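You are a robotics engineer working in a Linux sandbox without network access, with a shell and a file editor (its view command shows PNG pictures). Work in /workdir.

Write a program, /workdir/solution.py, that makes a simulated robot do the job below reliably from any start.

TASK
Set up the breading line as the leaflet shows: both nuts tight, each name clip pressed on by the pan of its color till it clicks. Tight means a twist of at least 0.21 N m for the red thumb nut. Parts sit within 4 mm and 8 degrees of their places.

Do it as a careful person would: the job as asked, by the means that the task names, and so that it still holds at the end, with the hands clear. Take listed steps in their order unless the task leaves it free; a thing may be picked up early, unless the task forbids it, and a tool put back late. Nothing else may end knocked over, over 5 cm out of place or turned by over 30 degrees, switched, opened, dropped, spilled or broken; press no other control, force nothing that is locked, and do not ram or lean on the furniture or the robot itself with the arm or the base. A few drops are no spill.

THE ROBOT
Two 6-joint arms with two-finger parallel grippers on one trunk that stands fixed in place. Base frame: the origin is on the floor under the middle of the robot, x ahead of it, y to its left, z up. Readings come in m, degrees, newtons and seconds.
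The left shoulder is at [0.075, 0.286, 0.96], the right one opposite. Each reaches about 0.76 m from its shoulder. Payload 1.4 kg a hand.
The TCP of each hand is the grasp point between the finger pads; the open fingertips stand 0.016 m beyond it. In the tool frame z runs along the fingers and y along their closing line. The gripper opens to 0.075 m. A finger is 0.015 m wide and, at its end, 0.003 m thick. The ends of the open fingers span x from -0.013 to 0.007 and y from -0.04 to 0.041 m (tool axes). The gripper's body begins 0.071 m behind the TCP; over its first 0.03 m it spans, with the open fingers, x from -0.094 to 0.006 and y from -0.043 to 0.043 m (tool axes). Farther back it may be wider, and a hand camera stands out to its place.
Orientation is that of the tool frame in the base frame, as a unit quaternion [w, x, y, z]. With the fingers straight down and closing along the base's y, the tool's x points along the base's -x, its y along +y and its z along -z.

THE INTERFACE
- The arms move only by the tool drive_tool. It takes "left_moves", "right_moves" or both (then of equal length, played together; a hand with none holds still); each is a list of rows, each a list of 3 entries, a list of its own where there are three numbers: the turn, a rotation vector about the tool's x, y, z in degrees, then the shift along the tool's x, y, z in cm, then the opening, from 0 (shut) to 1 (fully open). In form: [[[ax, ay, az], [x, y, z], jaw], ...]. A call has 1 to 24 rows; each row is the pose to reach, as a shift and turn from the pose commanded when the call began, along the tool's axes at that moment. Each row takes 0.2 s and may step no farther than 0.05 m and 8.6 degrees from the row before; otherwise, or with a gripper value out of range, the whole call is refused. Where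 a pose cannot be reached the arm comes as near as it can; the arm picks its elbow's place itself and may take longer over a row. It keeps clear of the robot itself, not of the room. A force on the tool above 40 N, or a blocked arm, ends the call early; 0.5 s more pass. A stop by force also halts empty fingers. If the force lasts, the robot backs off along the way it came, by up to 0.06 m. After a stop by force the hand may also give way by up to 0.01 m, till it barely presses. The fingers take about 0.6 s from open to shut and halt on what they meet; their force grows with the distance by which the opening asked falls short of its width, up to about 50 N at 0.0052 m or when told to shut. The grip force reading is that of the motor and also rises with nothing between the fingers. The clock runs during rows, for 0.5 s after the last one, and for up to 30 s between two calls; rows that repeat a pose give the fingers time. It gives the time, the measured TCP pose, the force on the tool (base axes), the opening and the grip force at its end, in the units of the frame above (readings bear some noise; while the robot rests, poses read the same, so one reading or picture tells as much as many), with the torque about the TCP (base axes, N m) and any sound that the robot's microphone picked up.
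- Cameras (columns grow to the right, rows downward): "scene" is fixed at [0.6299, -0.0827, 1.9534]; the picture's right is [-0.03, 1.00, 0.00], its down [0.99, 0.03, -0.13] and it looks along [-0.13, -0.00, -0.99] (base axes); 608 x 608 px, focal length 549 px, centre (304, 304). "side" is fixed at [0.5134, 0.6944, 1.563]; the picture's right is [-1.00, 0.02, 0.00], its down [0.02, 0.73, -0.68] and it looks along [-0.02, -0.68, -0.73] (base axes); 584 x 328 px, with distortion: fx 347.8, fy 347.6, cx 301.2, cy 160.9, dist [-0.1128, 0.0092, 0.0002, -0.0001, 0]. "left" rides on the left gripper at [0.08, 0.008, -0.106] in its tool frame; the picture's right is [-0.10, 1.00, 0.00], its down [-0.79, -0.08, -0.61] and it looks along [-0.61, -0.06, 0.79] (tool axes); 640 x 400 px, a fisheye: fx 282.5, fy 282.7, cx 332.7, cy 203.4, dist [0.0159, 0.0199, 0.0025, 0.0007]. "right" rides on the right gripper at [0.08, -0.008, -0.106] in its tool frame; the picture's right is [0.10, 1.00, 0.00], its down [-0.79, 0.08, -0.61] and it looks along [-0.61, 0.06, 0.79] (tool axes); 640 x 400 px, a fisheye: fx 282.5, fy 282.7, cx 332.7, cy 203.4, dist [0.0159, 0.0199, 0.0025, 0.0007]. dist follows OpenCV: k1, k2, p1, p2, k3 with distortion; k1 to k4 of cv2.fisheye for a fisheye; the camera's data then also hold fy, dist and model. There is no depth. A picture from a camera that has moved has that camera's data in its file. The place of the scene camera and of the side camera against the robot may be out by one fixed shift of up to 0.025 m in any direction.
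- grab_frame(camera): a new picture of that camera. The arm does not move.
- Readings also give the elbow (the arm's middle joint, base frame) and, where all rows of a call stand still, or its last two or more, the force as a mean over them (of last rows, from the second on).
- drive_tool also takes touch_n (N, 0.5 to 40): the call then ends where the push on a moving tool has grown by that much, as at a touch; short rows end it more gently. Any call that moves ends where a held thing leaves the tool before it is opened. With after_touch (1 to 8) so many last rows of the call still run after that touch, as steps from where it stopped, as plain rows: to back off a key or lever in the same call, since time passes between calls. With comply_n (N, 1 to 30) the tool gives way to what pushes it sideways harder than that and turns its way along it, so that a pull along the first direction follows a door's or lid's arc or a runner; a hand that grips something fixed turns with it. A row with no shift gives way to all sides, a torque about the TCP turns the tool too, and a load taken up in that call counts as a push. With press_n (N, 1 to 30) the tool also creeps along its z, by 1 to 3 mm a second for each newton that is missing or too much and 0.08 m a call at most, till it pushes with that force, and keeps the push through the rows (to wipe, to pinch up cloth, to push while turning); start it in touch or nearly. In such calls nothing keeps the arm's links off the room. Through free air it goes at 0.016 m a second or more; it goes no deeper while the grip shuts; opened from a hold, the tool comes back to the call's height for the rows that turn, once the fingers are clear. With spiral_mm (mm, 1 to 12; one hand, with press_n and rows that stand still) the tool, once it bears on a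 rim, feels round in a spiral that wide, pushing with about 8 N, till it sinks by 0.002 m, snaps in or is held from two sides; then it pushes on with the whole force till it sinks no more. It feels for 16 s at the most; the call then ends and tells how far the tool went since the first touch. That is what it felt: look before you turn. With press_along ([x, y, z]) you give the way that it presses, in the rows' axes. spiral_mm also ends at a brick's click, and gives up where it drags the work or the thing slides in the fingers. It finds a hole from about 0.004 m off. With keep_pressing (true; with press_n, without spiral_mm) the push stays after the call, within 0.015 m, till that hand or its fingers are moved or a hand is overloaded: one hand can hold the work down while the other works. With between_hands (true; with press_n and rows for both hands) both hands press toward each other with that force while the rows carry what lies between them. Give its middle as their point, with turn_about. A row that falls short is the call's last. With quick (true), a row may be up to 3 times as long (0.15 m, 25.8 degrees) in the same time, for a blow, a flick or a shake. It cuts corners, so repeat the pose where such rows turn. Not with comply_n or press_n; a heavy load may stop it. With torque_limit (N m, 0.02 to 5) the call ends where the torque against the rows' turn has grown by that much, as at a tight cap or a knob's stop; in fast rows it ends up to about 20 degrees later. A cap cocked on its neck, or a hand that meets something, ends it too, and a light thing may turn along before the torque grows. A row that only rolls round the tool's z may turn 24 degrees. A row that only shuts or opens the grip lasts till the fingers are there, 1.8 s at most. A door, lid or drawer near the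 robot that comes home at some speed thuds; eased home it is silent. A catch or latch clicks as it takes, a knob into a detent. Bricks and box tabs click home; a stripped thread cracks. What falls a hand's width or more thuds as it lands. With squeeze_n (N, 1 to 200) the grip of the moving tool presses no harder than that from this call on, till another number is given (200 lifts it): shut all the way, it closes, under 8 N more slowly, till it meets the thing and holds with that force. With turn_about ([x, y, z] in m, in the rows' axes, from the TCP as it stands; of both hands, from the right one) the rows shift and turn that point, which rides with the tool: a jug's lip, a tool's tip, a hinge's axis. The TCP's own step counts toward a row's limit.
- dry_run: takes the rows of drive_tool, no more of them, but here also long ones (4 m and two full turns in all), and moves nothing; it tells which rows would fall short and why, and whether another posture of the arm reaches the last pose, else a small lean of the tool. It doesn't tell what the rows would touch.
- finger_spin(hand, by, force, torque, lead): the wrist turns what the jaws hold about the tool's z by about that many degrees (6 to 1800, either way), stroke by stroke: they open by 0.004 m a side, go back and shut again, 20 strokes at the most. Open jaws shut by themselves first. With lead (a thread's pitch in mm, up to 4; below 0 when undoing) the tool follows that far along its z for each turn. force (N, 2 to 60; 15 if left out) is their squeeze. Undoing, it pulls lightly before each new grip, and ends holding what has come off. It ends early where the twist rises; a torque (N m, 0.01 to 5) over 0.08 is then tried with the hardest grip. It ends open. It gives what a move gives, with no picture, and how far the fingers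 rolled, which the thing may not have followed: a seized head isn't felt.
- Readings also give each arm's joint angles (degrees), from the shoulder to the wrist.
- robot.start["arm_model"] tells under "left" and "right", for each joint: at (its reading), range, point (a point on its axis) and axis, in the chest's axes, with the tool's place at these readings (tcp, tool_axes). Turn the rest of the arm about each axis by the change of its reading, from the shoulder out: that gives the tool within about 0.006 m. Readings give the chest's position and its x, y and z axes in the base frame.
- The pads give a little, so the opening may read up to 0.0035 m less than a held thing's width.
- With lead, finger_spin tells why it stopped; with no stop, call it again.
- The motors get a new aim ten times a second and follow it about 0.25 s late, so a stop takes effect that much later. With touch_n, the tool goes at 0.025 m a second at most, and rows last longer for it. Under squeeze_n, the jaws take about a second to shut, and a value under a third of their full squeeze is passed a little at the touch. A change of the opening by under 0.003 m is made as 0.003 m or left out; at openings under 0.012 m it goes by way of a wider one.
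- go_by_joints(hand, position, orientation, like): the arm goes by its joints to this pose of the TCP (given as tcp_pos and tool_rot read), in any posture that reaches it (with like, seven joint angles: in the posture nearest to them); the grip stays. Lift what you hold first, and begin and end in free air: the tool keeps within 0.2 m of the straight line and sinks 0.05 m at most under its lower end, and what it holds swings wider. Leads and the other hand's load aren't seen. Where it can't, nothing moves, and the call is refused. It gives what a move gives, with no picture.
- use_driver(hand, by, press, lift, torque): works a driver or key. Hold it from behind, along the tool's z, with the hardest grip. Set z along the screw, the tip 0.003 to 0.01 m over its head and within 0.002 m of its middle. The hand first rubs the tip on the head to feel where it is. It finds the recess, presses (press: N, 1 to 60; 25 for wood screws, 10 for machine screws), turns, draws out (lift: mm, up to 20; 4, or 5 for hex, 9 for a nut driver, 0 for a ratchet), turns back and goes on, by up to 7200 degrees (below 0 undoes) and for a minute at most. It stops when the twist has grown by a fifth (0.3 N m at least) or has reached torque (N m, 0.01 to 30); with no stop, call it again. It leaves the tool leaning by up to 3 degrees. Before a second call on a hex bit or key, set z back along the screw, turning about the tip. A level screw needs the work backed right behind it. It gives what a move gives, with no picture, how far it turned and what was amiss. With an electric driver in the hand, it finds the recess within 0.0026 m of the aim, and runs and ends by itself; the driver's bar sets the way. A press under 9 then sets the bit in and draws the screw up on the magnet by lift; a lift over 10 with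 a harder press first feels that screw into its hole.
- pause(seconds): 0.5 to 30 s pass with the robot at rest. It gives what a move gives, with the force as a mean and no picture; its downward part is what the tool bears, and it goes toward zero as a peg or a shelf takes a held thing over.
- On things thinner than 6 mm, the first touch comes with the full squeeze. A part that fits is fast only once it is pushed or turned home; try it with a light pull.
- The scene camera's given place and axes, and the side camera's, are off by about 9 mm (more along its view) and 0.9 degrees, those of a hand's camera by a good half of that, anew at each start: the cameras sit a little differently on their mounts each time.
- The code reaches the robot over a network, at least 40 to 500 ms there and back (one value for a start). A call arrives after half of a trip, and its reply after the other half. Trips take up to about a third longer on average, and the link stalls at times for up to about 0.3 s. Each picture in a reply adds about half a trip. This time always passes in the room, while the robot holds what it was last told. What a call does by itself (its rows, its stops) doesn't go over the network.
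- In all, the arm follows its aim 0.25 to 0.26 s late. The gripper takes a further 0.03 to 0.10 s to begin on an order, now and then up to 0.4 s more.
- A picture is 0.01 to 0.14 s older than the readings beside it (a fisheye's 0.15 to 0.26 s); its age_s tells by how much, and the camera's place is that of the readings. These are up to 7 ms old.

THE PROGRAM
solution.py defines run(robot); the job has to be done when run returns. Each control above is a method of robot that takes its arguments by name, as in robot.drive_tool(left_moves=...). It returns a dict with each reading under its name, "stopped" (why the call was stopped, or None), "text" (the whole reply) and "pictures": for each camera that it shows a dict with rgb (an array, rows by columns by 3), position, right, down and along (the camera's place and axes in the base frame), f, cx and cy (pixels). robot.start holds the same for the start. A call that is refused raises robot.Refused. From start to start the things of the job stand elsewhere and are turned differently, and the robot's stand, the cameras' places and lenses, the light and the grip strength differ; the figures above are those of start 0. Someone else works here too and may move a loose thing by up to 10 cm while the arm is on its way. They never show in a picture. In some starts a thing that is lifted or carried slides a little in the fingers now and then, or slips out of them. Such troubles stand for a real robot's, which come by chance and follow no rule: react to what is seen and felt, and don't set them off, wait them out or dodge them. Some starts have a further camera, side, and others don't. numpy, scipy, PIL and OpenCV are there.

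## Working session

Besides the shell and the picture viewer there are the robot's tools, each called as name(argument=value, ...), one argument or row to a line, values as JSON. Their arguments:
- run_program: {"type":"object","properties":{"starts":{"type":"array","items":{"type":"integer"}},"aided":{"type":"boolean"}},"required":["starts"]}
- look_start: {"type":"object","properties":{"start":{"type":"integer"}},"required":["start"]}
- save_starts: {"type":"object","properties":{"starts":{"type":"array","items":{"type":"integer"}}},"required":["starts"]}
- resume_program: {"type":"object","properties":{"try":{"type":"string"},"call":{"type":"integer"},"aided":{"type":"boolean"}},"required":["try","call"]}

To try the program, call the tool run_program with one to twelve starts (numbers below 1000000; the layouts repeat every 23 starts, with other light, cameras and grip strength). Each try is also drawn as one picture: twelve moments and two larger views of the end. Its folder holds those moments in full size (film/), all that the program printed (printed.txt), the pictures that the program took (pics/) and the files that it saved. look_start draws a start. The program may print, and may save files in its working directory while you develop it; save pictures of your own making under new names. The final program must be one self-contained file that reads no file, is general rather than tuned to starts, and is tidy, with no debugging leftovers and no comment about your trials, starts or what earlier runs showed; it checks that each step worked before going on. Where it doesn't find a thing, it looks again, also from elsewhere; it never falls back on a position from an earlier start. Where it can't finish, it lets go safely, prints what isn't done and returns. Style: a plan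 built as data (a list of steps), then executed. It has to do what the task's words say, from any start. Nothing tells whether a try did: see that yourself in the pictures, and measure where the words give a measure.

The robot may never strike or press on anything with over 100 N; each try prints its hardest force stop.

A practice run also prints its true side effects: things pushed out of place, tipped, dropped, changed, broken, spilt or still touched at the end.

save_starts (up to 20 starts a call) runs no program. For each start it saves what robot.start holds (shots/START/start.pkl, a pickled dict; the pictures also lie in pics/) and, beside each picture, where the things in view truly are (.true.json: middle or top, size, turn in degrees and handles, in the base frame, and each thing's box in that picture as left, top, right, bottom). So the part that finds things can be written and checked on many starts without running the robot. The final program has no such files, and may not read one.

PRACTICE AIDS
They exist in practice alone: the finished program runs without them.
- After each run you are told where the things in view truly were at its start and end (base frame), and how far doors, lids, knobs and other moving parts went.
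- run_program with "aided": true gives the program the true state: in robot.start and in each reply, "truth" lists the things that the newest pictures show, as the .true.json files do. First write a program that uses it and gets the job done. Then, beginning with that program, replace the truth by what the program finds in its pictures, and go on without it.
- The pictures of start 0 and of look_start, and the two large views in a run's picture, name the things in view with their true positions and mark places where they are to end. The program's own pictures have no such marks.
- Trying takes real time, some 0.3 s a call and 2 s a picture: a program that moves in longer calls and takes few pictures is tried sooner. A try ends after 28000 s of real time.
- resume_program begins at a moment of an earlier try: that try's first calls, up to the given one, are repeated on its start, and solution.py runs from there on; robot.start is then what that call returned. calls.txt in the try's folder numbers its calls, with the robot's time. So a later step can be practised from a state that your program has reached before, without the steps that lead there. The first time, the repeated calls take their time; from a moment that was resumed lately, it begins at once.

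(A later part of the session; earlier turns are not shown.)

```bash
cd /workdir && wc -l src/*.py && cat src/f_arm.py
```

```text
   89 src/a_geo.py
   98 src/b_shapes.py
   54 src/c_kin.py
  213 src/d_view.py
   49 src/e_gripper.py
  243 src/f_arm.py
  134 src/g_parts.py
   97 src/h_find.py
  168 src/i_world.py
   59 src/j_terrain.py
  255 src/k_choose.py
  304 src/l_handle.py
  220 src/m_plan.py
 1983 total
# ---------------------------------------------------------------- one arm

# By how many degrees friction holds each joint back; the shoulder's grows with the arm's weight on it.
FRICTION, LOADED_FRICTION = np.array([0.55, 0.95, 0.8, 0.65, 0.75, 0.7]), 1.18
SHOULDER = np.eye(6)[1]
STIFFNESS = np.array([80, 80, 80, 10, 10, 10]) * DEG
LAG_ROWS = np.array([0, 0, 0, 0.65, 0.65, 0.65])
DROOP, MOST_BIAS = np.array([0, -0.3, -0.15, 0, 0, 0]), np.array([1, 2, 2, 3, 2.5, 2])
BLOCKING_FORCE = 12
# What is unknown of an arm: six joint offsets, its foot's shift, and how shoulder and elbow sag.
ARM_DOUBT = np.array([2, 1.5, 1.5, 2, 2, 3.5, 0.015, 0.015, 0.003, 0.7, 0.7])
JOINT_PLAY = np.array([0.15, 0.15, 0.15, 0.3, 0.3, 0.4])
USABLE = JOINT_RANGE + [[3, -3], [3, -3], [17, -3], [2, -2], [3, -3], [2, -2]]
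SCATTER = np.array([0.12, 0.25, 0.25, 0.25, 0.15, 0.15])
LOOSE, SNUG = spread(7, 7, 4, 4), spread(1, 2, 1.5, 1.2)
# The most that a row may shift the tool, turn it, and turn a joint.
BRISK, STEADY, GENTLE = (0.03, 5.5, 5.5), (0.01, 3.5, 3.5), (0.004, 2, 2)
PARKED = np.array([-75, 0, 85, 80, 90, 0.0])


class Trouble(Exception):
    """A step did not go as meant."""


def sag(joints, errors):
    upper = np.sin(joints[..., 1:2] * DEG)
    fore = np.sin((joints[..., 1:2] + joints[..., 2:3] - 14) * DEG)
    return errors[9] * (upper + fore) / 2 * SHOULDER + errors[10] * fore * np.eye(6)[2]


class Arm:
    """Knows where its tool truly is, and moves it in spite of soft, sticking joints."""

    def __init__(self, robot, hand):
        self.robot, self.hand = robot, hand
        self.heard = ""
        self.read(robot.start)
        self.stated_mount = inverse(forward(hand, self.joints)) @ View(robot.start["pictures"][hand]).stated
        self.mount = self.stated_mount
        self.errors, self.error_cov = np.zeros(len(ARM_DOUBT)), np.diag(ARM_DOUBT ** 2)
        self.residual = np.zeros(6)
        self.bias, self.band = DROOP, FRICTION
        self.command, self.jaw = self.joints, FULL_OPENING
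        self.load, self.empty_bias = None, DROOP

    def read(self, reply):
        w, x, y, z = reply[self.hand + "_tool_rot"]
        tool = pose(reply[self.hand + "_tcp_pos"], Rotation.from_quat([x, y, z, w]).as_matrix())
        self.joints = self.sharpened(np.delete(reply[self.hand + "_joint angles"], 2), tool)
        self.opening = reply[self.hand + "_opening"]
        self.reply = reply
        self.heard += str(reply.get("heard", ""))

    def sharpened(self, joints, tool):
        """Rounded joint readings, made finer by the tool's pose that was read with them."""
        weights = 1 / spread(0.06, 0.06, 0.05, 0.05)
        slopes = tool_jacobian(self.hand, joints) * weights[:, None]
        miss = weights * gap(tool, forward(self.hand, joints))
        return joints + np.linalg.solve(slopes.T @ slopes + np.eye(6) / 0.05 ** 2, slopes.T @ miss)

    # Between readings and true poses.

    def modelled(self, joints, errors):
        tool = forward(self.hand, joints + errors[:6] + sag(joints, errors))
        return pose(tool[:3, 3] + errors[6:9], tool[:3, :3])

    def tool_at(self, joints):
        return nudge(self.modelled(joints, self.errors), self.residual)

    @property
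    def tool(self):
        return self.tool_at(self.joints)

    def joints_for(self, tools):
        """The readings that put the tool truly at these poses, and the arm's length to spare."""
        tools = np.array(tools)
        tools[..., :3, 3] -= self.residual[:3] + self.errors[6:9]
        tools[..., :3, :3] = turn(-self.residual[3:]) @ tools[..., :3, :3]
        joints, spare = backward(self.hand, tools)
        joints = joints - self.errors[:6]
        return joints - sag(joints - sag(joints, self.errors), self.errors), spare

    def picture(self):
        """A new picture of the hand's camera, with the joint readings that go with it."""
        view = View(self.robot.grab_frame(camera=self.hand)["pictures"][self.hand])
        self.joints = self.sharpened(self.joints, view.stated @ inverse(self.stated_mount))
        return view

    def camera_belief(self):
        """The camera's likely pose, its covariance, and how the arm's errors move it."""
        camera = self.modelled(self.joints, self.errors) @ self.mount
        slopes = np.array([gap(self.modelled(self.joints, self.errors + 1e-4 * step) @ self.mount, camera)
                           for step in np.eye(len(self.errors))]).T / 1e-4
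        play = slopes[:, :6] * JOINT_PLAY
        cov = slopes @ self.error_cov @ slopes.T + play @ play.T + np.diag(spread(0.7, 0.7, 0.1, 0.1) ** 2)
        return camera, cov, slopes

    def learn_camera(self, found, found_cov):
        """Takes in where a picture showed the camera to be."""
        camera, cov, slopes = self.camera_belief()
        gain = self.error_cov @ slopes.T @ inverse(cov)
        self.errors = self.errors + gain @ gap(found, camera)
        self.error_cov = self.error_cov - gain @ (cov - found_cov) @ gain.T + np.diag((ARM_DOUBT / 60) ** 2)
        self.residual = gap(found @ inverse(self.mount), self.modelled(self.joints, self.errors))

    def find_mount(self):
        """Finds the camera's true place on the hand from the fingers' outline. Gives how well it fits."""
        view, along = self.picture(), self.stated_mount[:3, 2]
        cov = np.diag(spread(3.5, 3.5, 0.4, 0.4) ** 2)
        cov[:3, :3] += np.outer(along, along) * (9 * MM) ** 2
        fingers = Body("fingers", finger_edges(self.opening), np.eye(4), np.zeros(6))
        fit = Fit(view, self.stated_mount, cov, [fingers]).solve(search=True)
        return fit.camera, fingers.agreement

    # Moving.

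    def send(self, commands, hold=0, **options):
        """Plays joint commands as rows, in as many calls as it takes."""
        rows, before = [], self.command
        for command in np.clip(commands, *(JOINT_RANGE + (0.7, -0.7)).T):
            step = gap(forward(self.hand, command), forward(self.hand, before))
            count = int(max(length(step[:3]) / 0.04, length(step[3:]) / DEG / 7)) + 1
            rows += list(np.linspace(before, command, count + 1)[1:])
            before = command
        rows += [before] * hold
        for first in range(0, len(rows), 24):
            batch, origin = rows[first:first + 24], inverse(forward(self.hand, self.command))
            steps = [origin @ forward(self.hand, row) for row in batch]
            moves = [[(turn_vector(step[:3, :3]) / DEG).tolist(), (step[:3, 3] * 100).tolist(),
                      float(np.clip(self.jaw / FULL_OPENING, 0, 1))] for step in steps]
            self.read(self.robot.drive_tool(**{self.hand + "_moves": moves}, **options))
            self.command = batch[-1]
            if reason := self.reply["stopped"] or ("out of reach" in self.reply["text"] and "out of reach"):
                self.resync()
                raise Trouble(f"the {self.hand} arm was stopped: {reason}")

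    def resync(self):
        """Sets the arm's command to where the arm is."""
        tool, self.command = forward(self.hand, self.joints), self.joints
        x, y, z, w = Rotation.from_matrix(tool[:3, :3]).as_quat().tolist()
        self.read(self.robot.go_by_joints(hand=self.hand, position=tool[:3, 3].tolist(), orientation=[w, x, y, z]))

    def paced(self, path, pace):
        """Readings for each row along a path from here, eased in and out."""
        path = np.vstack([self.joints, np.clip(path, *USABLE.T)])
        path = np.vstack([np.linspace(a, b, int(np.abs(b - a).max() / 10) + 2)[:-1] for a, b in zip(path, path[1:])]
                         + [path[-1]])
        steps = np.array([tool_jacobian(self.hand, a) @ (b - a) for a, b in zip(path, path[1:])])
        sizes = np.c_[length(steps[:, :3]), length(steps[:, 3:]) / DEG, np.abs(np.diff(path, axis=0)).max(1)]
        along = np.r_[0, np.cumsum((sizes / pace).max(1) + 1e-9)]
        rows = np.arange(int(along[-1]) + 3)
        done = np.cumsum(np.minimum(np.minimum(rows, rows[::-1]) + 1, 3))
        return np.array([np.interp(done / done[-1] * along[-1], along, column) for column in path.T]).T

    def commands_for(self, rows):
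        """Commands for rows of readings, each joint leading by as much as friction and lag hold it back."""
        rest, heading, rests, headings = self.joints, np.zeros(6), [], []
        for joints in rows:
            moving = np.abs(joints - rest) > 0.05
            heading, rest = np.where(moving, np.sign(joints - rest), heading), np.where(moving, joints, rest)
            rests.append(rest)
            headings.append(heading)
        rests = np.vstack([self.joints, rests, rest])
        headings = np.vstack([headings, heading, heading])
        speeds = np.gradient(rests, axis=0)
        bands = self.band + LOADED_FRICTION * SHOULDER * np.sin(rests.clip(0) * DEG)
        return rests + self.bias + headings * bands + speeds * LAG_ROWS, rests, heading

    def follow(self, path, pace=GENTLE):
        """Moves along a path, and learns from where the joints come to rest."""
        commands, (start, *_, rest), heading = self.commands_for(self.paced(path, pace))
        self.send([*commands, commands[-1], rest + self.bias])
        stuck = np.abs(self.joints - start) < np.minimum(0.08, 0.4 * np.abs(rest - start))
        short = np.abs(heading) * (rest - self.joints) + 0.2 * FRICTION * heading * stuck
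        self.bias = np.clip(self.bias + 0.45 * short, -MOST_BIAS, MOST_BIAS)
        self.band = np.clip(self.band + 0.25 * heading * short, 0.3 * FRICTION, 1.7 * FRICTION)

    def bear(self, path, force=(0, 0, 0), pace=GENTLE, **options):
        """Moves in touch with something, and leaves the joints bearing on it with a force."""
        commands, rests, _ = self.commands_for(self.paced(path, pace))
        self.send(commands + [self.effort(force, joints) for joints in rests], hold=1, **options)

    def effort(self, force, joints):
        """How far the commands must lead for the tool to bear with a force."""
        return force @ tool_jacobian(self.hand, joints)[:3] / DEG / STIFFNESS

    def lean(self, joints, force, rows):
        """Lets a force build up against what holds the tool at these readings."""
        self.send(np.linspace(self.command, joints + self.bias + self.effort(force, joints), rows + 1)[1:], hold=1)

    def relax(self, rows=3):
        self.lean(self.joints, 0 * EZ, rows)

    def straight(self, start, end):
        """The readings along a straight line between two true poses."""
        way = gap(end, start)
        count = int(max(length(way[:3]) / 0.01, length(way[3:]) / DEG / 5)) + 1
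        return np.clip(self.joints_for([nudge(start, way * k / count) for k in range(count + 1)])[0], *USABLE.T)

    def swing(self, joints):
        self.follow([joints], BRISK)

    def line(self, tool, pace=GENTLE):
        self.follow(self.straight(self.tool, tool)[1:], pace)

    def slope(self):
        """The tool's shift for each metre that the shoulder alone raises it."""
        way = tool_jacobian(self.hand, self.joints)[:3, 1]
        return way / way[2]

    def dip(self, depth, push=0):
        """Lowers the tool by the shoulder alone. With the other joints stuck, it keeps exactly to its slope."""
        self.bear([self.joints - SHOULDER * depth / tool_jacobian(self.hand, self.joints)[2, 1]], -push * EZ)

    def scale(self, tolerance):
        """The matrix that measures a miss in tolerances; one along the shoulder's slope counts as height alone."""
        shear = np.eye(6)
        shear[:2, 2] = -self.slope()[:2]
        return shear / tolerance[:, None]

    def settle(self, tool, tolerance=SNUG, tries=8):
        """Moves to a true pose and corrects, with the joints best fit for it, till it is within tolerance."""
        if length(gap(tool, self.tool) / LOOSE) > 1:
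            self.line(tool)
        scale = self.scale(tolerance)
        for _ in range(tries):
            miss = scale @ gap(tool, self.tool)
            if length(miss) < 1:
                break
            slopes, choices = scale @ tool_jacobian(self.hand, self.joints), []
            for used in list(itertools.product((0, 1), repeat=6))[1:]:
                step = np.linalg.solve((slopes * used).T @ (slopes * used) + 0.01 * np.eye(6), (slopes * used).T @ miss)
                choices.append((length(miss - slopes @ step) ** 2 + 0.5 * np.sum((slopes * used * SCATTER) ** 2), step))
            step = min(choices, key=lambda choice: choice[0])[1]
            self.follow([self.joints + step])
            if self.reply[self.hand + "_ft_force"][2] > BLOCKING_FORCE:
                raise Trouble(f"something is in the way of the {self.hand} hand")

    def grip(self, opening, **options):
        self.jaw = opening
        self.send([self.command], hold=1, **options)
```

```bash
cd /workdir && cat src/l_handle.py
```

```text
# ---------------------------------------------------------------- carrying parts

ROUGH, HOVER = spread(3, 3, 3, 3), 0.004
OFFSETS = np.vstack(np.mgrid[-10:10.1:0.5, -10:10.1:0.5].T) * MM


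def cloud_of(arm):
    """The cloud of the hand with what it holds."""
    points, levels = hand_cloud(round(max(arm.opening, arm.jaw) / MM))
    if arm.load:
        held = apply(arm.load.in_hand, arm.load.shape.points[::2])
        points, levels = np.vstack([points, held]), np.r_[levels, np.zeros(len(held), int)]
    return points, levels


def height_to_clear(world, arm, tool, extra=5):
    """How far the hand has to be over a pose to be clear of everything there."""
    return max(0.0, -world.terrain().headroom(tool, cloud_of(arm), extra))


def rise(world, arm, more=0.005):
    """Lifts the hand gently out of what stands around it."""
    arm.line(raised(arm.tool, height_to_clear(world, arm, arm.tool) + more), STEADY)


def travel(world, arm, goal):
    """Goes to a true pose by the lowest way that is clear."""
    terrain, cloud, start = world.terrain(), cloud_of(arm), arm.tool
    for level in min(start[2, 3], goal[2, 3]) + np.arange(0, 0.25, 0.015):
        up, down = (arm.straight(end, raised(end, max(level - end[2, 3], 0))) for end in (start, goal))
        across = np.linspace(up[-1], down[-1], int(np.abs(up[-1] - down[-1]).max() / 1.5) + 2)
        if terrain.headroom(np.array([arm.tool_at(joints) for joints in across]), cloud, 4).min() > 0.012:
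            break
    arm.follow(np.vstack([up[1:], down[::-1]]), BRISK)


def park(world, arms):
    for arm in arms:
        if np.abs(arm.joints - PARKED).max() > 10:
            travel(world, arm, arm.tool_at(PARKED))


def hover_over(world, arm, part, grasp, opening):
    """Brings the open fingers to just over a part, guided by the hand's camera."""
    park(world, [other for other in world.arms if other is not arm])
    arm.jaw = min(opening, FULL_OPENING)
    height = height_to_clear(world, arm, part.pose @ grasp)
    travel(world, arm, raised(part.pose @ grasp, height + 0.022))
    world.look(arm, part)
    part.confirm(in_view=True)
    arm.settle(raised(part.pose @ grasp, height + 0.006), SNUG * 1.5)
    world.look(arm)
    part.confirm()
    arm.settle(raised(part.pose @ grasp, height + 0.006), SNUG * (2, 2, 3, 2, 2, 2))


def reach_for(world, arm, part, grasp, opening):
    """Brings the open fingers round a part."""
    hover_over(world, arm, part, grasp, opening)
    arm.settle(part.pose @ grasp, SNUG * 1.5)
    world.look(arm)
    part.confirm()
    arm.settle(part.pose @ grasp, SNUG * 1.2)
    if arm.tool[2, 3] > (part.pose @ grasp)[2, 3] + 0.005:
        raise Trouble(f"the fingers do not get round the {part.name}")


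def shut_on(arm, part, width, squeeze=None):
    """Shuts the fingers, and makes sure that they hold something of the right width."""
    arm.grip(0, squeeze_n=squeeze or part.kind.squeeze)
    if not max(width - 0.005, 0.001) < arm.opening < width + 0.004:
        raise Trouble(f"the fingers did not close on the {part.name}")


def pick(world, part, way):
    kind, arm = part.kind, way.arm
    reach_for(world, arm, part, kind.approaches[way.grasp, way.twist], kind.widths[way.grasp] + finger_room(TWISTS[way.twist]))
    shut_on(arm, part, kind.widths[way.grasp])
    arm.load, arm.empty_bias = part, arm.bias
    part.holder, part.carrier, part.seat = arm, "camera", None
    # Shut fingers centre the part and square it up; along the pads it stays as it was seen.
    off = gap(inverse(part.pose @ kind.approaches[way.grasp, way.twist]) @ arm.tool, np.eye(4))
    part.in_hand = inverse(kind.grasps[way.grasp] @ nudge(np.eye(4), off * (1, 0, 1, 0, 1, 0)))
    part.pose = arm.tool @ part.in_hand
    part.loosen(2 if way.twist else 0.6, 2)
    arm.settle(raised(arm.tool, 0.015), ROUGH * 1.5, tries=3)
    world.look(arm, part)
    part.confirm()


def best_goal(world, arm, goals, prices, room):
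    """Of some poses for the part in hand, in any of its turns, the one that suits the arm best."""
    part = arm.load
    goals = goals[:, None] @ part.kind.turns
    tools, terrain = goals @ inverse(part.in_hand), world.terrain()
    costs = np.minimum(reach_cost(arm, tools), 100) + prices[:, None]
    costs += np.minimum(clearance_cost(terrain, tools, arm.opening + room), 8)
    costs -= np.minimum(terrain.headroom(tools, hand_cloud(round((arm.opening + room) / MM))), 0) / MM
    best = np.unravel_index(costs.argmin(), costs.shape)
    if costs[best] > 50:
        raise Trouble(f"the {part.name} cannot be put down the way it is held")
    return goals[best]


def carry_over(world, arm, goal):
    """Brings the part in hand to safely over a pose, and looks."""
    part, tool = arm.load, goal @ inverse(arm.load.in_hand)
    travel(world, arm, raised(tool, max(HOVER, height_to_clear(world, arm, tool)) + 0.015))
    part.cov[:6, :6] += np.diag((3 * SLIPPING) ** 2)
    world.look(arm, part)


def close_in(world, arm, goal, tolerance):
    """Brings the part in hand to where a short dip ends at goal(), a pose that follows from what each picture shows."""
    def tool(over):
        return pose(arm.slope() * over) @ goal() @ inverse(arm.load.in_hand)

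    for over in (2 * HOVER, HOVER, HOVER, HOVER):
        arm.settle(tool(over), tolerance * (1.5 if over > HOVER else 1), tries=4)
        world.look(arm)
        if length(arm.scale(tolerance * (1, 1, 2, 1, 1, 1)) @ gap(tool(HOVER), arm.tool)) < 1.2:
            break


def let_go(world, arm, room, resting):
    """Opens the fingers, lifts them clear, and looks for the part near where it should come to rest."""
    part = arm.load
    arm.relax()
    arm.grip(max(arm.opening + room + 0.002, 0.013))
    arm.load, arm.bias, part.holder, part.pose = None, arm.empty_bias, None, resting
    part.carrier = "frame" if resting[2, 3] > TABLE + 0.003 else None
    part.doubt(spread(2, 2, 1.5, 2.5) if part.seat else SURVEYED)
    rise(world, arm, 0.01)
    world.look(arm, part)


def set_down(world, arm, spots, prices):
    """Stands the part in hand on the table or the frame's deck, at the best of some spots."""
    part, spot = arm.load, best_goal(world, arm, spots, prices, RELEASE_ROOM)
    carry_over(world, arm, raised(spot, 0.003))
    close_in(world, arm, lambda: raised(spot, 0.003), ROUGH)
    arm.bear(arm.straight(arm.tool, spot @ inverse(part.in_hand))[1:])
    at = arm.tool @ part.in_hand
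    let_go(world, arm, RELEASE_ROOM, flat_pose(*at[:2, 3], yaw_of(at), spot[2, 3]))
    part.confirm()


def misfit(world, part, seat):
    """How far a part is from its seat: a shift and a turn in the frame's axes."""
    at = inverse(world.frame.pose) @ (part.holder.tool @ part.in_hand if part.holder else part.pose)
    miss = min((gap(at, seat.pose @ way) for way in part.kind.turns), key=lambda miss: length(miss[3:]))
    return miss * (1, 1, 1, 1, 1, part.kind.period > 0)


def held_fast(world, arm, seat):
    """Whether the part in hand stays on its seat when it is pushed to either side."""
    joints, places = arm.joints, []
    for side in (-1, 1):
        arm.lean(joints, 3.5 * side * arm.tool[:3, 1] - 2.5 * EZ, 4)
        world.look(arm)
        places.append(misfit(world, arm.load, seat)[:2])
    arm.lean(joints, -2.5 * EZ, 3)
    return length(places[1] - places[0]) < 3 * MM and length(places[0]) < 7 * MM


def lower_onto(arm, tool, rim, snug):
    """Lets the hand down past a rim at some height over a pose, and on to that pose.
    Into a snug seat it goes under a light push, for as long as it sinks."""
    arm.dip(arm.tool[2, 3] - tool[2, 3] - rim + 0.005)
    before = np.inf
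    while snug and 0.5 * MM < (height := arm.tool[2, 3] - tool[2, 3]) < before - 0.7 * MM:
        arm.dip(0.002, push=1.5)
        before = height
    if not snug:
        arm.bear(arm.straight(arm.tool, tool)[1:])


def next_offset(world, arm, seat, misses):
    """Where the part in hand most likely seems to be when it truly is over its seat, given the offsets and heights
    at which it has met the rim. Pictures tell least about its distance, and that shows in the rim's height."""
    sight = unit(arm.load.pose[:3, 3] - (arm.tool @ arm.mount)[:3, 3]) @ world.frame.pose[:3, :3]
    cov = np.outer(sight, sight) * (3 * MM) ** 2 + np.diag(seat.doubt ** 2)
    errors = np.c_[OFFSETS, np.full(len(OFFSETS), misses[-1][2] - seat.entry - 0.7 * MM)]
    chances = 1 / (4 + (errors @ inverse(cov) * errors).sum(1)) ** 3
    for miss in misses:
        chances *= 1 - 0.85 * np.exp(-(length(OFFSETS - miss[:2]) / seat.play) ** 2)
    return OFFSETS[chances.argmax()]


def press_home(arm):
    """Pushes the clip in hand down ever harder. Tells whether it has clicked."""
    joints = arm.joints
    for push in (6, 10, 14, 18, 22, 26, 29, 32):
        arm.lean(joints, -push * EZ, 5)
        if clicked := "snap" in arm.heard or "click" in arm.heard:
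            break
    arm.relax(9)
    return clicked


def insert(world, arm, seat):
    """Puts the part in hand on its seat and lets it go. Where it meets the rim, it is lifted and tried a little aside."""
    part, frame = arm.load, world.frame
    local = inverse(frame.pose) @ best_goal(world, arm, frame.pose @ seat.goals, seat.prices, seat.room)
    release, rim, offset, misses = (local - seat.pose)[2, 3], seat.entry, np.zeros(2), []

    def goal(height):
        return frame.pose @ pose((*offset, height - release)) @ local

    carry_over(world, arm, goal(rim))
    for _ in range(9):
        part.confirm()
        close_in(world, arm, lambda: goal(rim), seat.tolerance)
        part.confirm()
        frame.confirm()
        arm.heard = ""
        lower_onto(arm, goal(release) @ inverse(part.in_hand), rim - release, seat.snug)
        world.look(arm)
        miss = misfit(world, part, seat)[:3]
        sunk = miss[2] < (release + 0.005 if seat.entry - release > 0.008 else rim - 1.7 * MM) and length(miss[:2]) < 0.008
        if sunk and (part.kind is not NUT or held_fast(world, arm, seat)) and (part.kind is not CLIP or press_home(arm)):
            turned = min(part.kind.turns, key=lambda way: length(gap(local, seat.pose @ way)[3:]))
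            part.seat = seat
            return let_go(world, arm, seat.room, raised(frame.pose @ seat.pose @ turned, seat.thread))
        misses.append((*offset, miss[2]))
        rim = np.clip(np.max(misses, 0)[2], seat.entry - 0.001, seat.entry + 0.005)
        offset = next_offset(world, arm, seat, misses)
        arm.relax()
        arm.line(raised(arm.tool, max(rim + 0.005 - miss[2], 0.005)))
    raise Trouble(f"the {part.name} does not go onto its seat")


# ---------------------------------------------------------------- the frame and the nuts

THREAD_PITCH, TIGHT_TWIST = 1.2 * MM, 0.22


def tow_frame(world, tow):
    """Pinches a web of the frame's deck and draws the frame along, with no more force than it takes."""
    arm, frame = tow.arm, world.frame
    reach_for(world, arm, frame, FRAME.grasps[tow.grasp], FRAME.widths[tow.grasp] + FINGER_ROOM)
    shut_on(arm, frame, FRAME.widths[tow.grasp])
    start, held = arm.tool, inverse(frame.pose) @ arm.tool
    point = (held @ inverse(PINCH))[:3, 3]
    way, total = unit(tow.shift), length(tow.shift)
    first, pull, trim, done = frame.pose, 8.0, np.zeros(6), 0.0
    while done < total - 0.004 and pull < 34:
        here, aim = (arm.joints_for(towed(first, point, way * far)[-1] @ held)[0] for far in (done, min(done + 0.012, total)))
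        trim += 0.6 * (here - arm.joints)
        arm.lean(aim + trim, pull * way, 4)
        moved = (arm.tool @ inverse(PINCH) - start @ inverse(PINCH))[:3, 3] @ way - done
        done += moved
        pull += np.clip((0.009 - moved) / 0.005, -2, 1.5)
        world.move_frame(towed(first, point, way * done)[-1])
    arm.relax(9)
    arm.grip(FRAME.widths[tow.grasp] + FINGER_ROOM)
    for part in world.parts.values():
        if part is frame or part.carrier:
            part.doubt(spread(5, 0.2, 0.1, 4) if part is frame else SURVEYED)
    rise(world, arm, 0.04)
    world.look(arm, frame)
    frame.confirm()


def screw_down(world, nut):
    """Gives a nut some strokes down its stud. At the bottom the grip hardens till it meets enough twist."""
    tools = world.frame.pose @ nut.seat.pose @ STROKES
    costs, firsts, spans = stroke_costs(tool_costs(world.arms, world.terrain(nut), tools, STROKE_OPENING))
    for hand, pitch in nut.slips:
        costs[hand, pitch] += MISHAP_COST
    if costs.min() > 100 or len(nut.twists) > 150:
        raise Trouble(f"the {nut.name} cannot be turned tight")
    hand, pitch, first, span = np.unravel_index(costs.argmin(), costs.shape)
    arm, stroke = world.arms[hand], STROKES[pitch, firsts[first]:firsts[first] + spans[span] + 1][::-1]

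    def set_height(height):
        nut.pose = raised(world.frame.pose @ nut.seat.pose, np.clip(height, 0, nut.seat.thread))
        nut.doubt(spread(0.3, 0.7, 0.2, 0))
        return misfit(world, nut, nut.seat)[2]

    set_height(misfit(world, nut, nut.seat)[2])
    nut.slips.append((hand, pitch))
    reach_for(world, arm, nut, stroke[0], STROKE_OPENING)
    height = set_height(misfit(world, nut, nut.seat)[2])
    for _ in range(16):
        shut_on(arm, nut, NUT.widths[0], min(25 + 8 * nut.stalls, 200))
        arm.bear(arm.joints_for(nut.pose @ stroke)[0][1:], -EZ * (height > 0.0055), STEADY)
        nut.twists.append(arm.reply[arm.hand + "_torque"][2])
        arm.jaw = STROKE_OPENING
        arm.relax()
        if height < 2.5 * MM:
            twists = np.array(nut.twists[-2:]) - np.median(nut.twists[:12])
            nut.stalls += twists[-1] > TIGHT_TWIST / 2
            nut.tight = twists.min() > (2 if nut.stalls < 6 else 1) * TIGHT_TWIST
        if nut.tight:
            break
        height = set_height(height - THREAD_PITCH * spans[span] * 6 / 360)
        arm.follow(arm.joints_for(nut.pose @ stroke[::-1])[0][1:], STEADY)
    nut.slips.pop()
    nut.doubt(spread(0.3, 1, 0.2, 0))
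    rise(world, arm)
    world.look(arm)
```

```bash
cd /workdir && cat src/m_plan.py src/i_world.py
```

```text
# ---------------------------------------------------------------- the plan

class Seat:
    """Where one of some alike parts belongs, in mm from the frame's foot.
    entry: how far over its place the part meets its seat. releases: how far over it the part may be let go.
    play: how far aside it still goes in. doubt: how well pictures show it there, along the frame's axes.
    leans: by how many degrees it may be tipped as it goes on.
    thread: how far over its place it comes to rest before it is screwed down."""

    def __init__(self, names, place, entry, releases, play=3, doubt=(3, 3, 10), leans=(0,), room=RELEASE_ROOM, thread=0):
        self.names, self.pose, self.entry, self.thread = names, pose(np.multiply(place, MM)), entry * MM, thread * MM
        self.kind, self.room = next(kind for name, kind, _ in PARTS if name in names), room
        self.play, self.doubt, self.snug = play * MM, np.multiply(doubt, MM), play < 3
        self.tolerance = spread(*((0.9, 1.5) if self.snug else (1.5, 2.5)), 2, 0.6 if self.kind is GUARD else 1.5)
        ways = [(raised(self.pose, height * MM) @ pose(rotation=rot_x(lean)), (lean / 7) ** 2 + (height - releases[0]) / 5)
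                for height in releases for lean in leans]
        self.goals, self.prices = map(np.array, zip(*ways))
        self.steepness = (np.maximum(self.kind.pitches - 28 - max(leans) / 2.5, 0) / 6) ** 2


def wake(world):
    """Has each arm learn where its camera and its hand truly are, and finds the parts."""
    for arm in world.arms:
        side = SIDE[arm.hand]
        arm.resync()
        arm.swing(arm.joints_for(hand_pose((0.45, 0.32 * side, 1.12), -5 * side, 72))[0])
        arm.mount, _ = arm.find_mount()
        arm.swing(PARKED)
    world.survey()
    for arm in world.arms:
        side = SIDE[arm.hand]
        for x, y, z, heading, pitch in ((0.38, 0.3, 0.99, 0, 0), (0.42, 0.1, 0.96, -80, 10)):
            arm.swing(arm.joints_for(hand_pose((x, y * side, z), heading * side, pitch))[0])
            world.look(arm, world.frame)
        arm.swing(PARKED)
    return True


def look_down_on(world, point, height, target):
    """Takes the handier camera to a height over a point, and looks for a part."""
    views = np.array([hand_pose(point + (ahead, 0, height), heading, pitch) for pitch in (0, 10, 20, 35)
                      for ahead in (-0.05, -0.08, -0.02, -0.12) for heading in (0, -20, 20)])
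    costs = np.array([reach_cost(arm, views) for arm in world.arms]) + np.arange(len(views)) / 4
    way = best_way(world, costs[..., None])
    park(world, [arm for arm in world.arms if arm is not way.arm])
    way.arm.jaw = FULL_OPENING
    travel(world, way.arm, views[way.grasp])
    return world.look(way.arm, target)


def check_guard(world):
    """Looks at the guard from close above, to tell which way it faces and where along its length it lies."""
    guard = world.parts["guard"]
    fit = look_down_on(world, guard.pose[:3, 3], 0.17, guard)
    starts = [at @ pose(EX * shift * MM) for at in (guard.pose, GUARD.turned_round(guard.pose)) for shift in range(-60, 61, 15)]
    guard.adopt(max((guard.refitted(fit, start) for start in starts), key=lambda trial: trial.matched))
    guard.confirm(in_view=True)
    return True


def put_back(world, arm):
    """Stands the part in hand where it came from, or else near there."""
    part = arm.load
    spots, _, costs = free_spots(world, part, None)
    costs += np.minimum(reach_cost(arm, spots[:, None] @ part.kind.turns @ inverse(part.in_hand)).min(1), 100)
    best = costs.argsort()[:30]
    set_down(world, arm, np.vstack([[part.taken_from], spots[best]]), np.r_[0, costs[best]])


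def recover(world):
    """Puts down what is held, takes the hands away and finds everything anew."""
    for arm in world.arms:
        if arm.load and arm.opening > 0.001:
            try:
                put_back(world, arm)
            except Trouble as trouble:
                print(trouble)
        arm.bias, arm.band = DROOP, FRICTION
        if part := arm.load:
            arm.load = part.holder = part.carrier = None
            part.pose = flat_pose(*part.pose[:2, 3], yaw_of(part.pose))
        if np.abs(arm.joints - PARKED).max() > 10:
            arm.relax()
            if arm.opening > 0.001:
                arm.grip(max(arm.jaw, arm.opening + 0.008))
            rise(world, arm, 0.02)
    park(world, world.arms)
    world.survey_again()


def move(world, part, way, seat=None):
    """Takes a part to its seat, or to the way's spot. A grasp that has gone wrong is less liked from then on."""
    part.taken_from = part.pose
    try:
        pick(world, part, way)
        if way.spot is None:
            insert(world, way.arm, seat)
        else:
            set_down(world, way.arm, way.spot[None], np.zeros(1))
            part.moves += 1
    except Trouble:
        part.mishaps[way.arm.hand] += part.kind.kinship(way.grasp)
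        raise


def bring_frame(world):
    """Takes one step toward having the frame within easy reach. Tells whether it is there."""
    fixed = []
    while tow := choose_tow(world, fixed):
        if not tow.blockers:
            tow_frame(world, tow)
            return False
        for part in tow.blockers:
            seats = [seat_costs(world, seat, tow.frames[-1]) for seat in SEATS if part.name in seat.names]
            way = way_by_spot(world, part, pick_costs(world, part), np.min(seats, 0), tow)
            if not np.isfinite(way.cost):
                fixed.append(part)
                break
            move(world, part, way)
        else:
            return False
    return True


def sits(world, part):
    miss = misfit(world, part, part.seat)
    miss[2] -= 0 if part.tight else np.clip(miss[2], 0, part.seat.thread)
    return not part.missing and length(miss[:2]) < 0.004 and abs(miss[2]) < 0.004 and length(miss[3:]) < 6 * DEG


def fit_parts(world, seats):
    """Takes one step toward having a part on each of the seats. Tells whether they all have one."""
    empty = [seat for seat in seats if not any(part.seat is seat for part in world.parts.values())]
    if any(seat.kind is GUARD for seat in empty):
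        check_guard(world)
    options = [(way_to_seat(world, world.parts[name], seat), world.parts[name], seat)
               for seat in empty for name in seat.names if not world.parts[name].seat]
    if not options:
        return True
    way, part, seat = min(options, key=lambda option: option[0].cost + hindrance(world, option[2], empty))
    if not np.isfinite(way.cost):
        raise Trouble(f"the {part.name} cannot be reached")
    move(world, part, way, seat)
    if part.seat and not sits(world, part):
        part.seat = None
        raise Trouble(f"the {part.name} does not sit right")
    return False


def tighten_nuts(world):
    """Takes one step toward having both nuts tight. Tells whether they are."""
    slack = [part for part in world.seated() if part.kind is NUT and not part.tight]
    if slack:
        screw_down(world, slack[0])
    return not slack


def inspect(world):
    """Looks over the line from above, and takes the hands away. A part that has left its seat is fitted anew."""
    doubtful = world.seated()
    for x in (-0.09, 0.13, 0.02):
        if doubtful:
            look_down_on(world, apply(world.frame.pose, (x, 0, 0)), 0.17, world.frame)
            doubtful = [part for part in doubtful if part.seen < IN_VIEW or not sits(world, part)]
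    for part in doubtful:
        part.seat = part.seat if part.seen < IN_VIEW else None
    park(world, world.arms)
    return fit_parts(world, SEATS)


NUTS, BRIDGES = ("nut 1", "nut 2"), ("bridge 1", "bridge 2")
PLAN = [
    ("find the parts", wake),
    ("see which way the splash guard faces", check_guard),
    ("bring the frame within reach", bring_frame),
    ("set the splash guard on its studs", fit_parts,
     [Seat(["guard"], (0, STUD_Y, DECK), 18, [8], 2, (4, 1.5, 4), range(-24, 25, 4), 0.018)]),
    ("set the thumb nuts on the studs", fit_parts,
     [Seat(NUTS, (x, STUD_Y, 64), 12, [6], 1.3, (1, 1, 0.7), thread=7) for x in (-STUD_X, STUD_X)]),
    ("tighten the thumb nuts", tighten_nuts),
    ("hang the pans in the frame", fit_parts,
     [Seat([name], (x, 0, 10), 48, [12, 18, 24]) for name, x in zip(("white pan", "yellow pan", "orange pan"), WINDOWS)]),
    ("lay the grids in their pans", fit_parts,
     [Seat([name], (x, 0, 14), 46, [1, 8, 15, 22]) for name, x in zip(("sifting grid", "draining grid"), WINDOWS)]),
    ("set the drip bridges over the joints", fit_parts,
     [Seat(BRIDGES, (x, 0, 49.5), 10.5, [1]) for x in (-52.5, 52.5)]),
    ("press the name clips on", fit_parts,
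     [Seat([name], (x, RIB_Y, DECK), 5.5, [1], 1.3, (1.2, 1.2, 1))
      for name, x in zip(("starch clip", "egg clip", "crumbs clip"), WINDOWS)]),
    ("stand the fork cup in its hole", fit_parts, [Seat(["cup"], (*CUP_HOLE, FLOOR), 53, [2, 12, 22])]),
    ("check the whole line", inspect),
]
SEATS = tuple(seat for _, _, *lists in PLAN for seats in lists for seat in seats)


def carry_out(world, title, step, *arguments):
    """Repeats a step till it reports its end, and recovers from troubles on the way."""
    troubles = 0
    for _ in range(40):
        try:
            if troubles and world.troubled:
                recover(world)
            world.troubled = False
            if troubles > 5:
                break
            if step(world, *arguments):
                return True
        except (Trouble, world.robot.Refused) as trouble:
            print(f"Trouble in '{title}': {trouble}")
            troubles, world.troubled = troubles + 1, True
    return False


def run(robot):
    world = World(robot)
    for done, step in enumerate(PLAN):
        if not carry_out(world, *step):
            print("Not done:", "; ".join(title for title, *_ in PLAN[done:]))
            return
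    print("The breading line is set up.")
# ---------------------------------------------------------------- what is where

SURVEYED = spread(3, 0.3, 0.2, 2)
RESTING = spread(0.25, 0.05, 0.03, 0.12)
SLIPPING = spread(0.1, 0.4, 0.3, 0.2)
SEEN, WELL_SEEN, IN_VIEW = 0.3, 0.55, 12


class Part(Body):
    def __init__(self, name, kind, colour):
        super().__init__(name, kind.shape, None, SURVEYED)
        self.kind, self.colour = kind, colour
        self.holder = self.in_hand = self.seat = self.taken_from = None
        self.moves, self.tight, self.stalls, self.twists, self.slips = 0, False, 0, [], []
        self.mishaps = {hand: np.zeros(len(kind.grasps)) for hand in SIDE}
        if kind is not FRAME:
            self.cov[6:, 6:] = np.diag((0.5 * MM / np.abs(kind.shape.bounds).max(0)) ** 2)

    def loosen(self, slide, pivot):
        """Sets the doubt about a held part to how far it may have slid and pivoted between the pads."""
        tool = self.pose @ inverse(self.in_hand)
        lever = self.pose[:3, 3] - (tool @ inverse(PINCH))[:3, 3]
        axes, wobble = tool[:3, :3].T, self.kind.wobble
        ways = np.block([[axes, 0 * axes], [np.cross(axes, lever), axes]])
        ways *= np.r_[np.array([slide, 0.4, slide]) * MM, np.array([wobble, pivot, wobble]) * DEG][:, None]
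        self.doubt(ways.T @ ways)

    def refitted(self, fit, start):
        """A copy of the part, searched for by itself in the picture of a fit, far around a pose."""
        trial = copy.copy(self)
        trial.pose, trial.cov, trial.carrier = start, self.cov.copy(), None
        if self.holder:
            trial.loosen(4, 8)
        else:
            trial.doubt(spread(6, 3, 3, 6) if self.seat else spread(8, 0.3, 0.2, 8))
        others = [body for body in fit.bodies if body is not self]
        Fit(fit.view, fit.camera, np.zeros((6, 6)), [trial], others).solve(True)
        return trial

    def adopt(self, trial):
        vars(self).update(vars(trial), carrier=self.carrier)

    @property
    def missing(self):
        """Whether the last picture had the part's place in view, and did not show it there."""
        return self.seen > IN_VIEW and self.agreement < SEEN

    def confirm(self, in_view=False):
        if self.missing or in_view and self.seen <= IN_VIEW:
            raise Trouble(f"the {self.name} is not where it was expected")


class World:
    """The parts' poses, kept up to date from the scene camera and the hands' cameras."""

    def __init__(self, robot):
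        self.robot = robot
        self.parts = {name: Part(name, kind, colour) for name, kind, colour in PARTS}
        self.frame = self.parts["frame"]
        self.scene_camera = self.leaflet = self.table = None
        self.troubled = False
        self.arms = [Arm(robot, hand) for hand in SIDE]

    def seated(self):
        return [part for part in self.parts.values() if part.seat]

    def loose(self):
        """The parts that stand on the table, but for the frame."""
        return [part for part in self.parts.values() if not part.carrier and part is not self.frame]

    def things(self, without=None):
        things = [(part.shape, part.pose) for part in self.parts.values() if part is not without and not part.holder]
        return things + [(LEAFLET, self.leaflet @ pose((0, -0.04, 0)))]

    def terrain(self, without=None):
        return Terrain(self.things(without))

    def floor_room(self, poses, part, frames=()):
        """How far a part at each of the poses would be from other things, and from the frame at further poses."""
        free = np.ones(TERRAIN_SIZE, np.uint8)
        for shape, at in self.things(without=part) + [(FRAME.shape, at) for at in frames]:
            paint(free, apply(at, shape.points), 0)
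        cells = cells_of(placed(poses, part.kind.footprint))
        return cv2.distanceTransform(free, cv2.DIST_L2, 3)[cells[..., 0], cells[..., 1]].min(-1) * MM

    def overhang(self, poses, part):
        """How far a part at each of the poses would stand out beyond where the table is known to be."""
        points = placed(poses, part.kind.footprint)[..., :2]
        return np.maximum(self.table[0] - points, points - self.table[1]).max((-1, -2))

    def outline_table(self):
        """The table is known to lie under the parts and between them."""
        points = np.vstack([apply(part.pose, part.kind.footprint) for part in self.parts.values()])
        self.table = np.array([points.min(0), points.max(0)])[:, :2]

    def move_frame(self, to):
        shift = to @ inverse(self.frame.pose)
        for part in self.parts.values():
            if part is self.frame or part.carrier == "frame":
                part.pose = shift @ part.pose

    def scene_view(self):
        return View(self.robot.grab_frame(camera="scene")["pictures"]["scene"])

    def survey(self):
        """Finds all parts in the scene camera's picture, and by their sizes that camera's height."""
        view = self.scene_view()
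        self.frame.pose, _, camera = Chart(view, view.stated).find(FRAME, STEEL, [], TABLE, spread(0, 20, 0, 0))
        chart = Chart(view, camera)
        self.leaflet = chart.find_leaflet(self.frame.pose).pose
        self.find_loose(chart)
        for part in self.parts.values():
            part.doubt(spread(8, 0.2, 0.1, 2))
        fit = Fit(view, camera, np.diag(spread(0, 6, 0.4, 0) ** 2), list(self.parts.values())).solve()
        self.scene_camera = fit.camera
        for part in self.parts.values():
            part.doubt(SURVEYED)
        self.frame.doubt(RESTING)
        self.outline_table()

    def find_loose(self, chart):
        others = [(LEAFLET, self.leaflet)] + [(part.shape, part.pose) for part in self.parts.values() if part not in self.loose()]
        for part in self.loose():
            found, part.mark, _ = chart.find(part.kind, part.colour, others)
            if part.kind is GUARD and part.pose is not None and found[:3, 0] @ part.pose[:3, 0] < 0:
                found = GUARD.turned_round(found)
            if part.pose is None or part.mark > 0.35 and not part.kind.alike(found, part.pose):
                part.pose = found
            part.doubt(SURVEYED)
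            others.append((part.shape, part.pose))

    def survey_again(self):
        """Finds the frame and the loose parts anew, since any of them may have been moved."""
        view = self.scene_view()
        chart = Chart(view, self.scene_camera)
        frame, *riders = (Body(part.name, part.shape, part.pose, RESTING, part.carrier)
                          for part in self.parts.values() if part not in self.loose())
        frame.doubt(spread(8, 0.2, 0.1, 4))
        Fit(view, self.scene_camera, np.zeros((6, 6)), [frame, *riders]).solve(True)
        self.move_frame(frame.pose if frame.agreement > SEEN else chart.find(FRAME, STEEL, [])[0])
        self.frame.doubt(SURVEYED)
        for part in self.parts.values():
            if part.carrier and not part.seat:
                part.doubt(spread(10, 0.3, 0.2, 5))
        self.find_loose(chart)

    def look(self, arm, target=None):
        """Updates the arm's true pose and the parts' from a picture of the hand's camera.
        With a target the fit searches widely, and for that part once more if it is not well seen."""
        view = arm.picture()
        mask_gripper(view, arm.mount, arm.opening)
        camera, cov, _ = arm.camera_belief()
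        bodies = [part for part in self.parts.values() if part.holder in (None, arm)]
        for part in bodies:
            part.cov[:6, :6] += np.diag((SLIPPING if part.holder else RESTING) ** 2)
            if part.holder:
                part.move_to(camera @ inverse(arm.mount) @ part.in_hand)
        fit = Fit(view, camera, cov, bodies).solve(search=target is not None)
        arm.learn_camera(fit.camera, fit.cov[:6, :6])
        if target and target is not self.frame and target.agreement < WELL_SEEN:
            trial = target.refitted(fit, target.pose)
            if trial.agreement > target.agreement + 0.08 and trial.seen > 0.6 * target.seen:
                target.adopt(trial)
        if arm.load:
            arm.load.in_hand = inverse(arm.tool) @ arm.load.pose
        return fit
```

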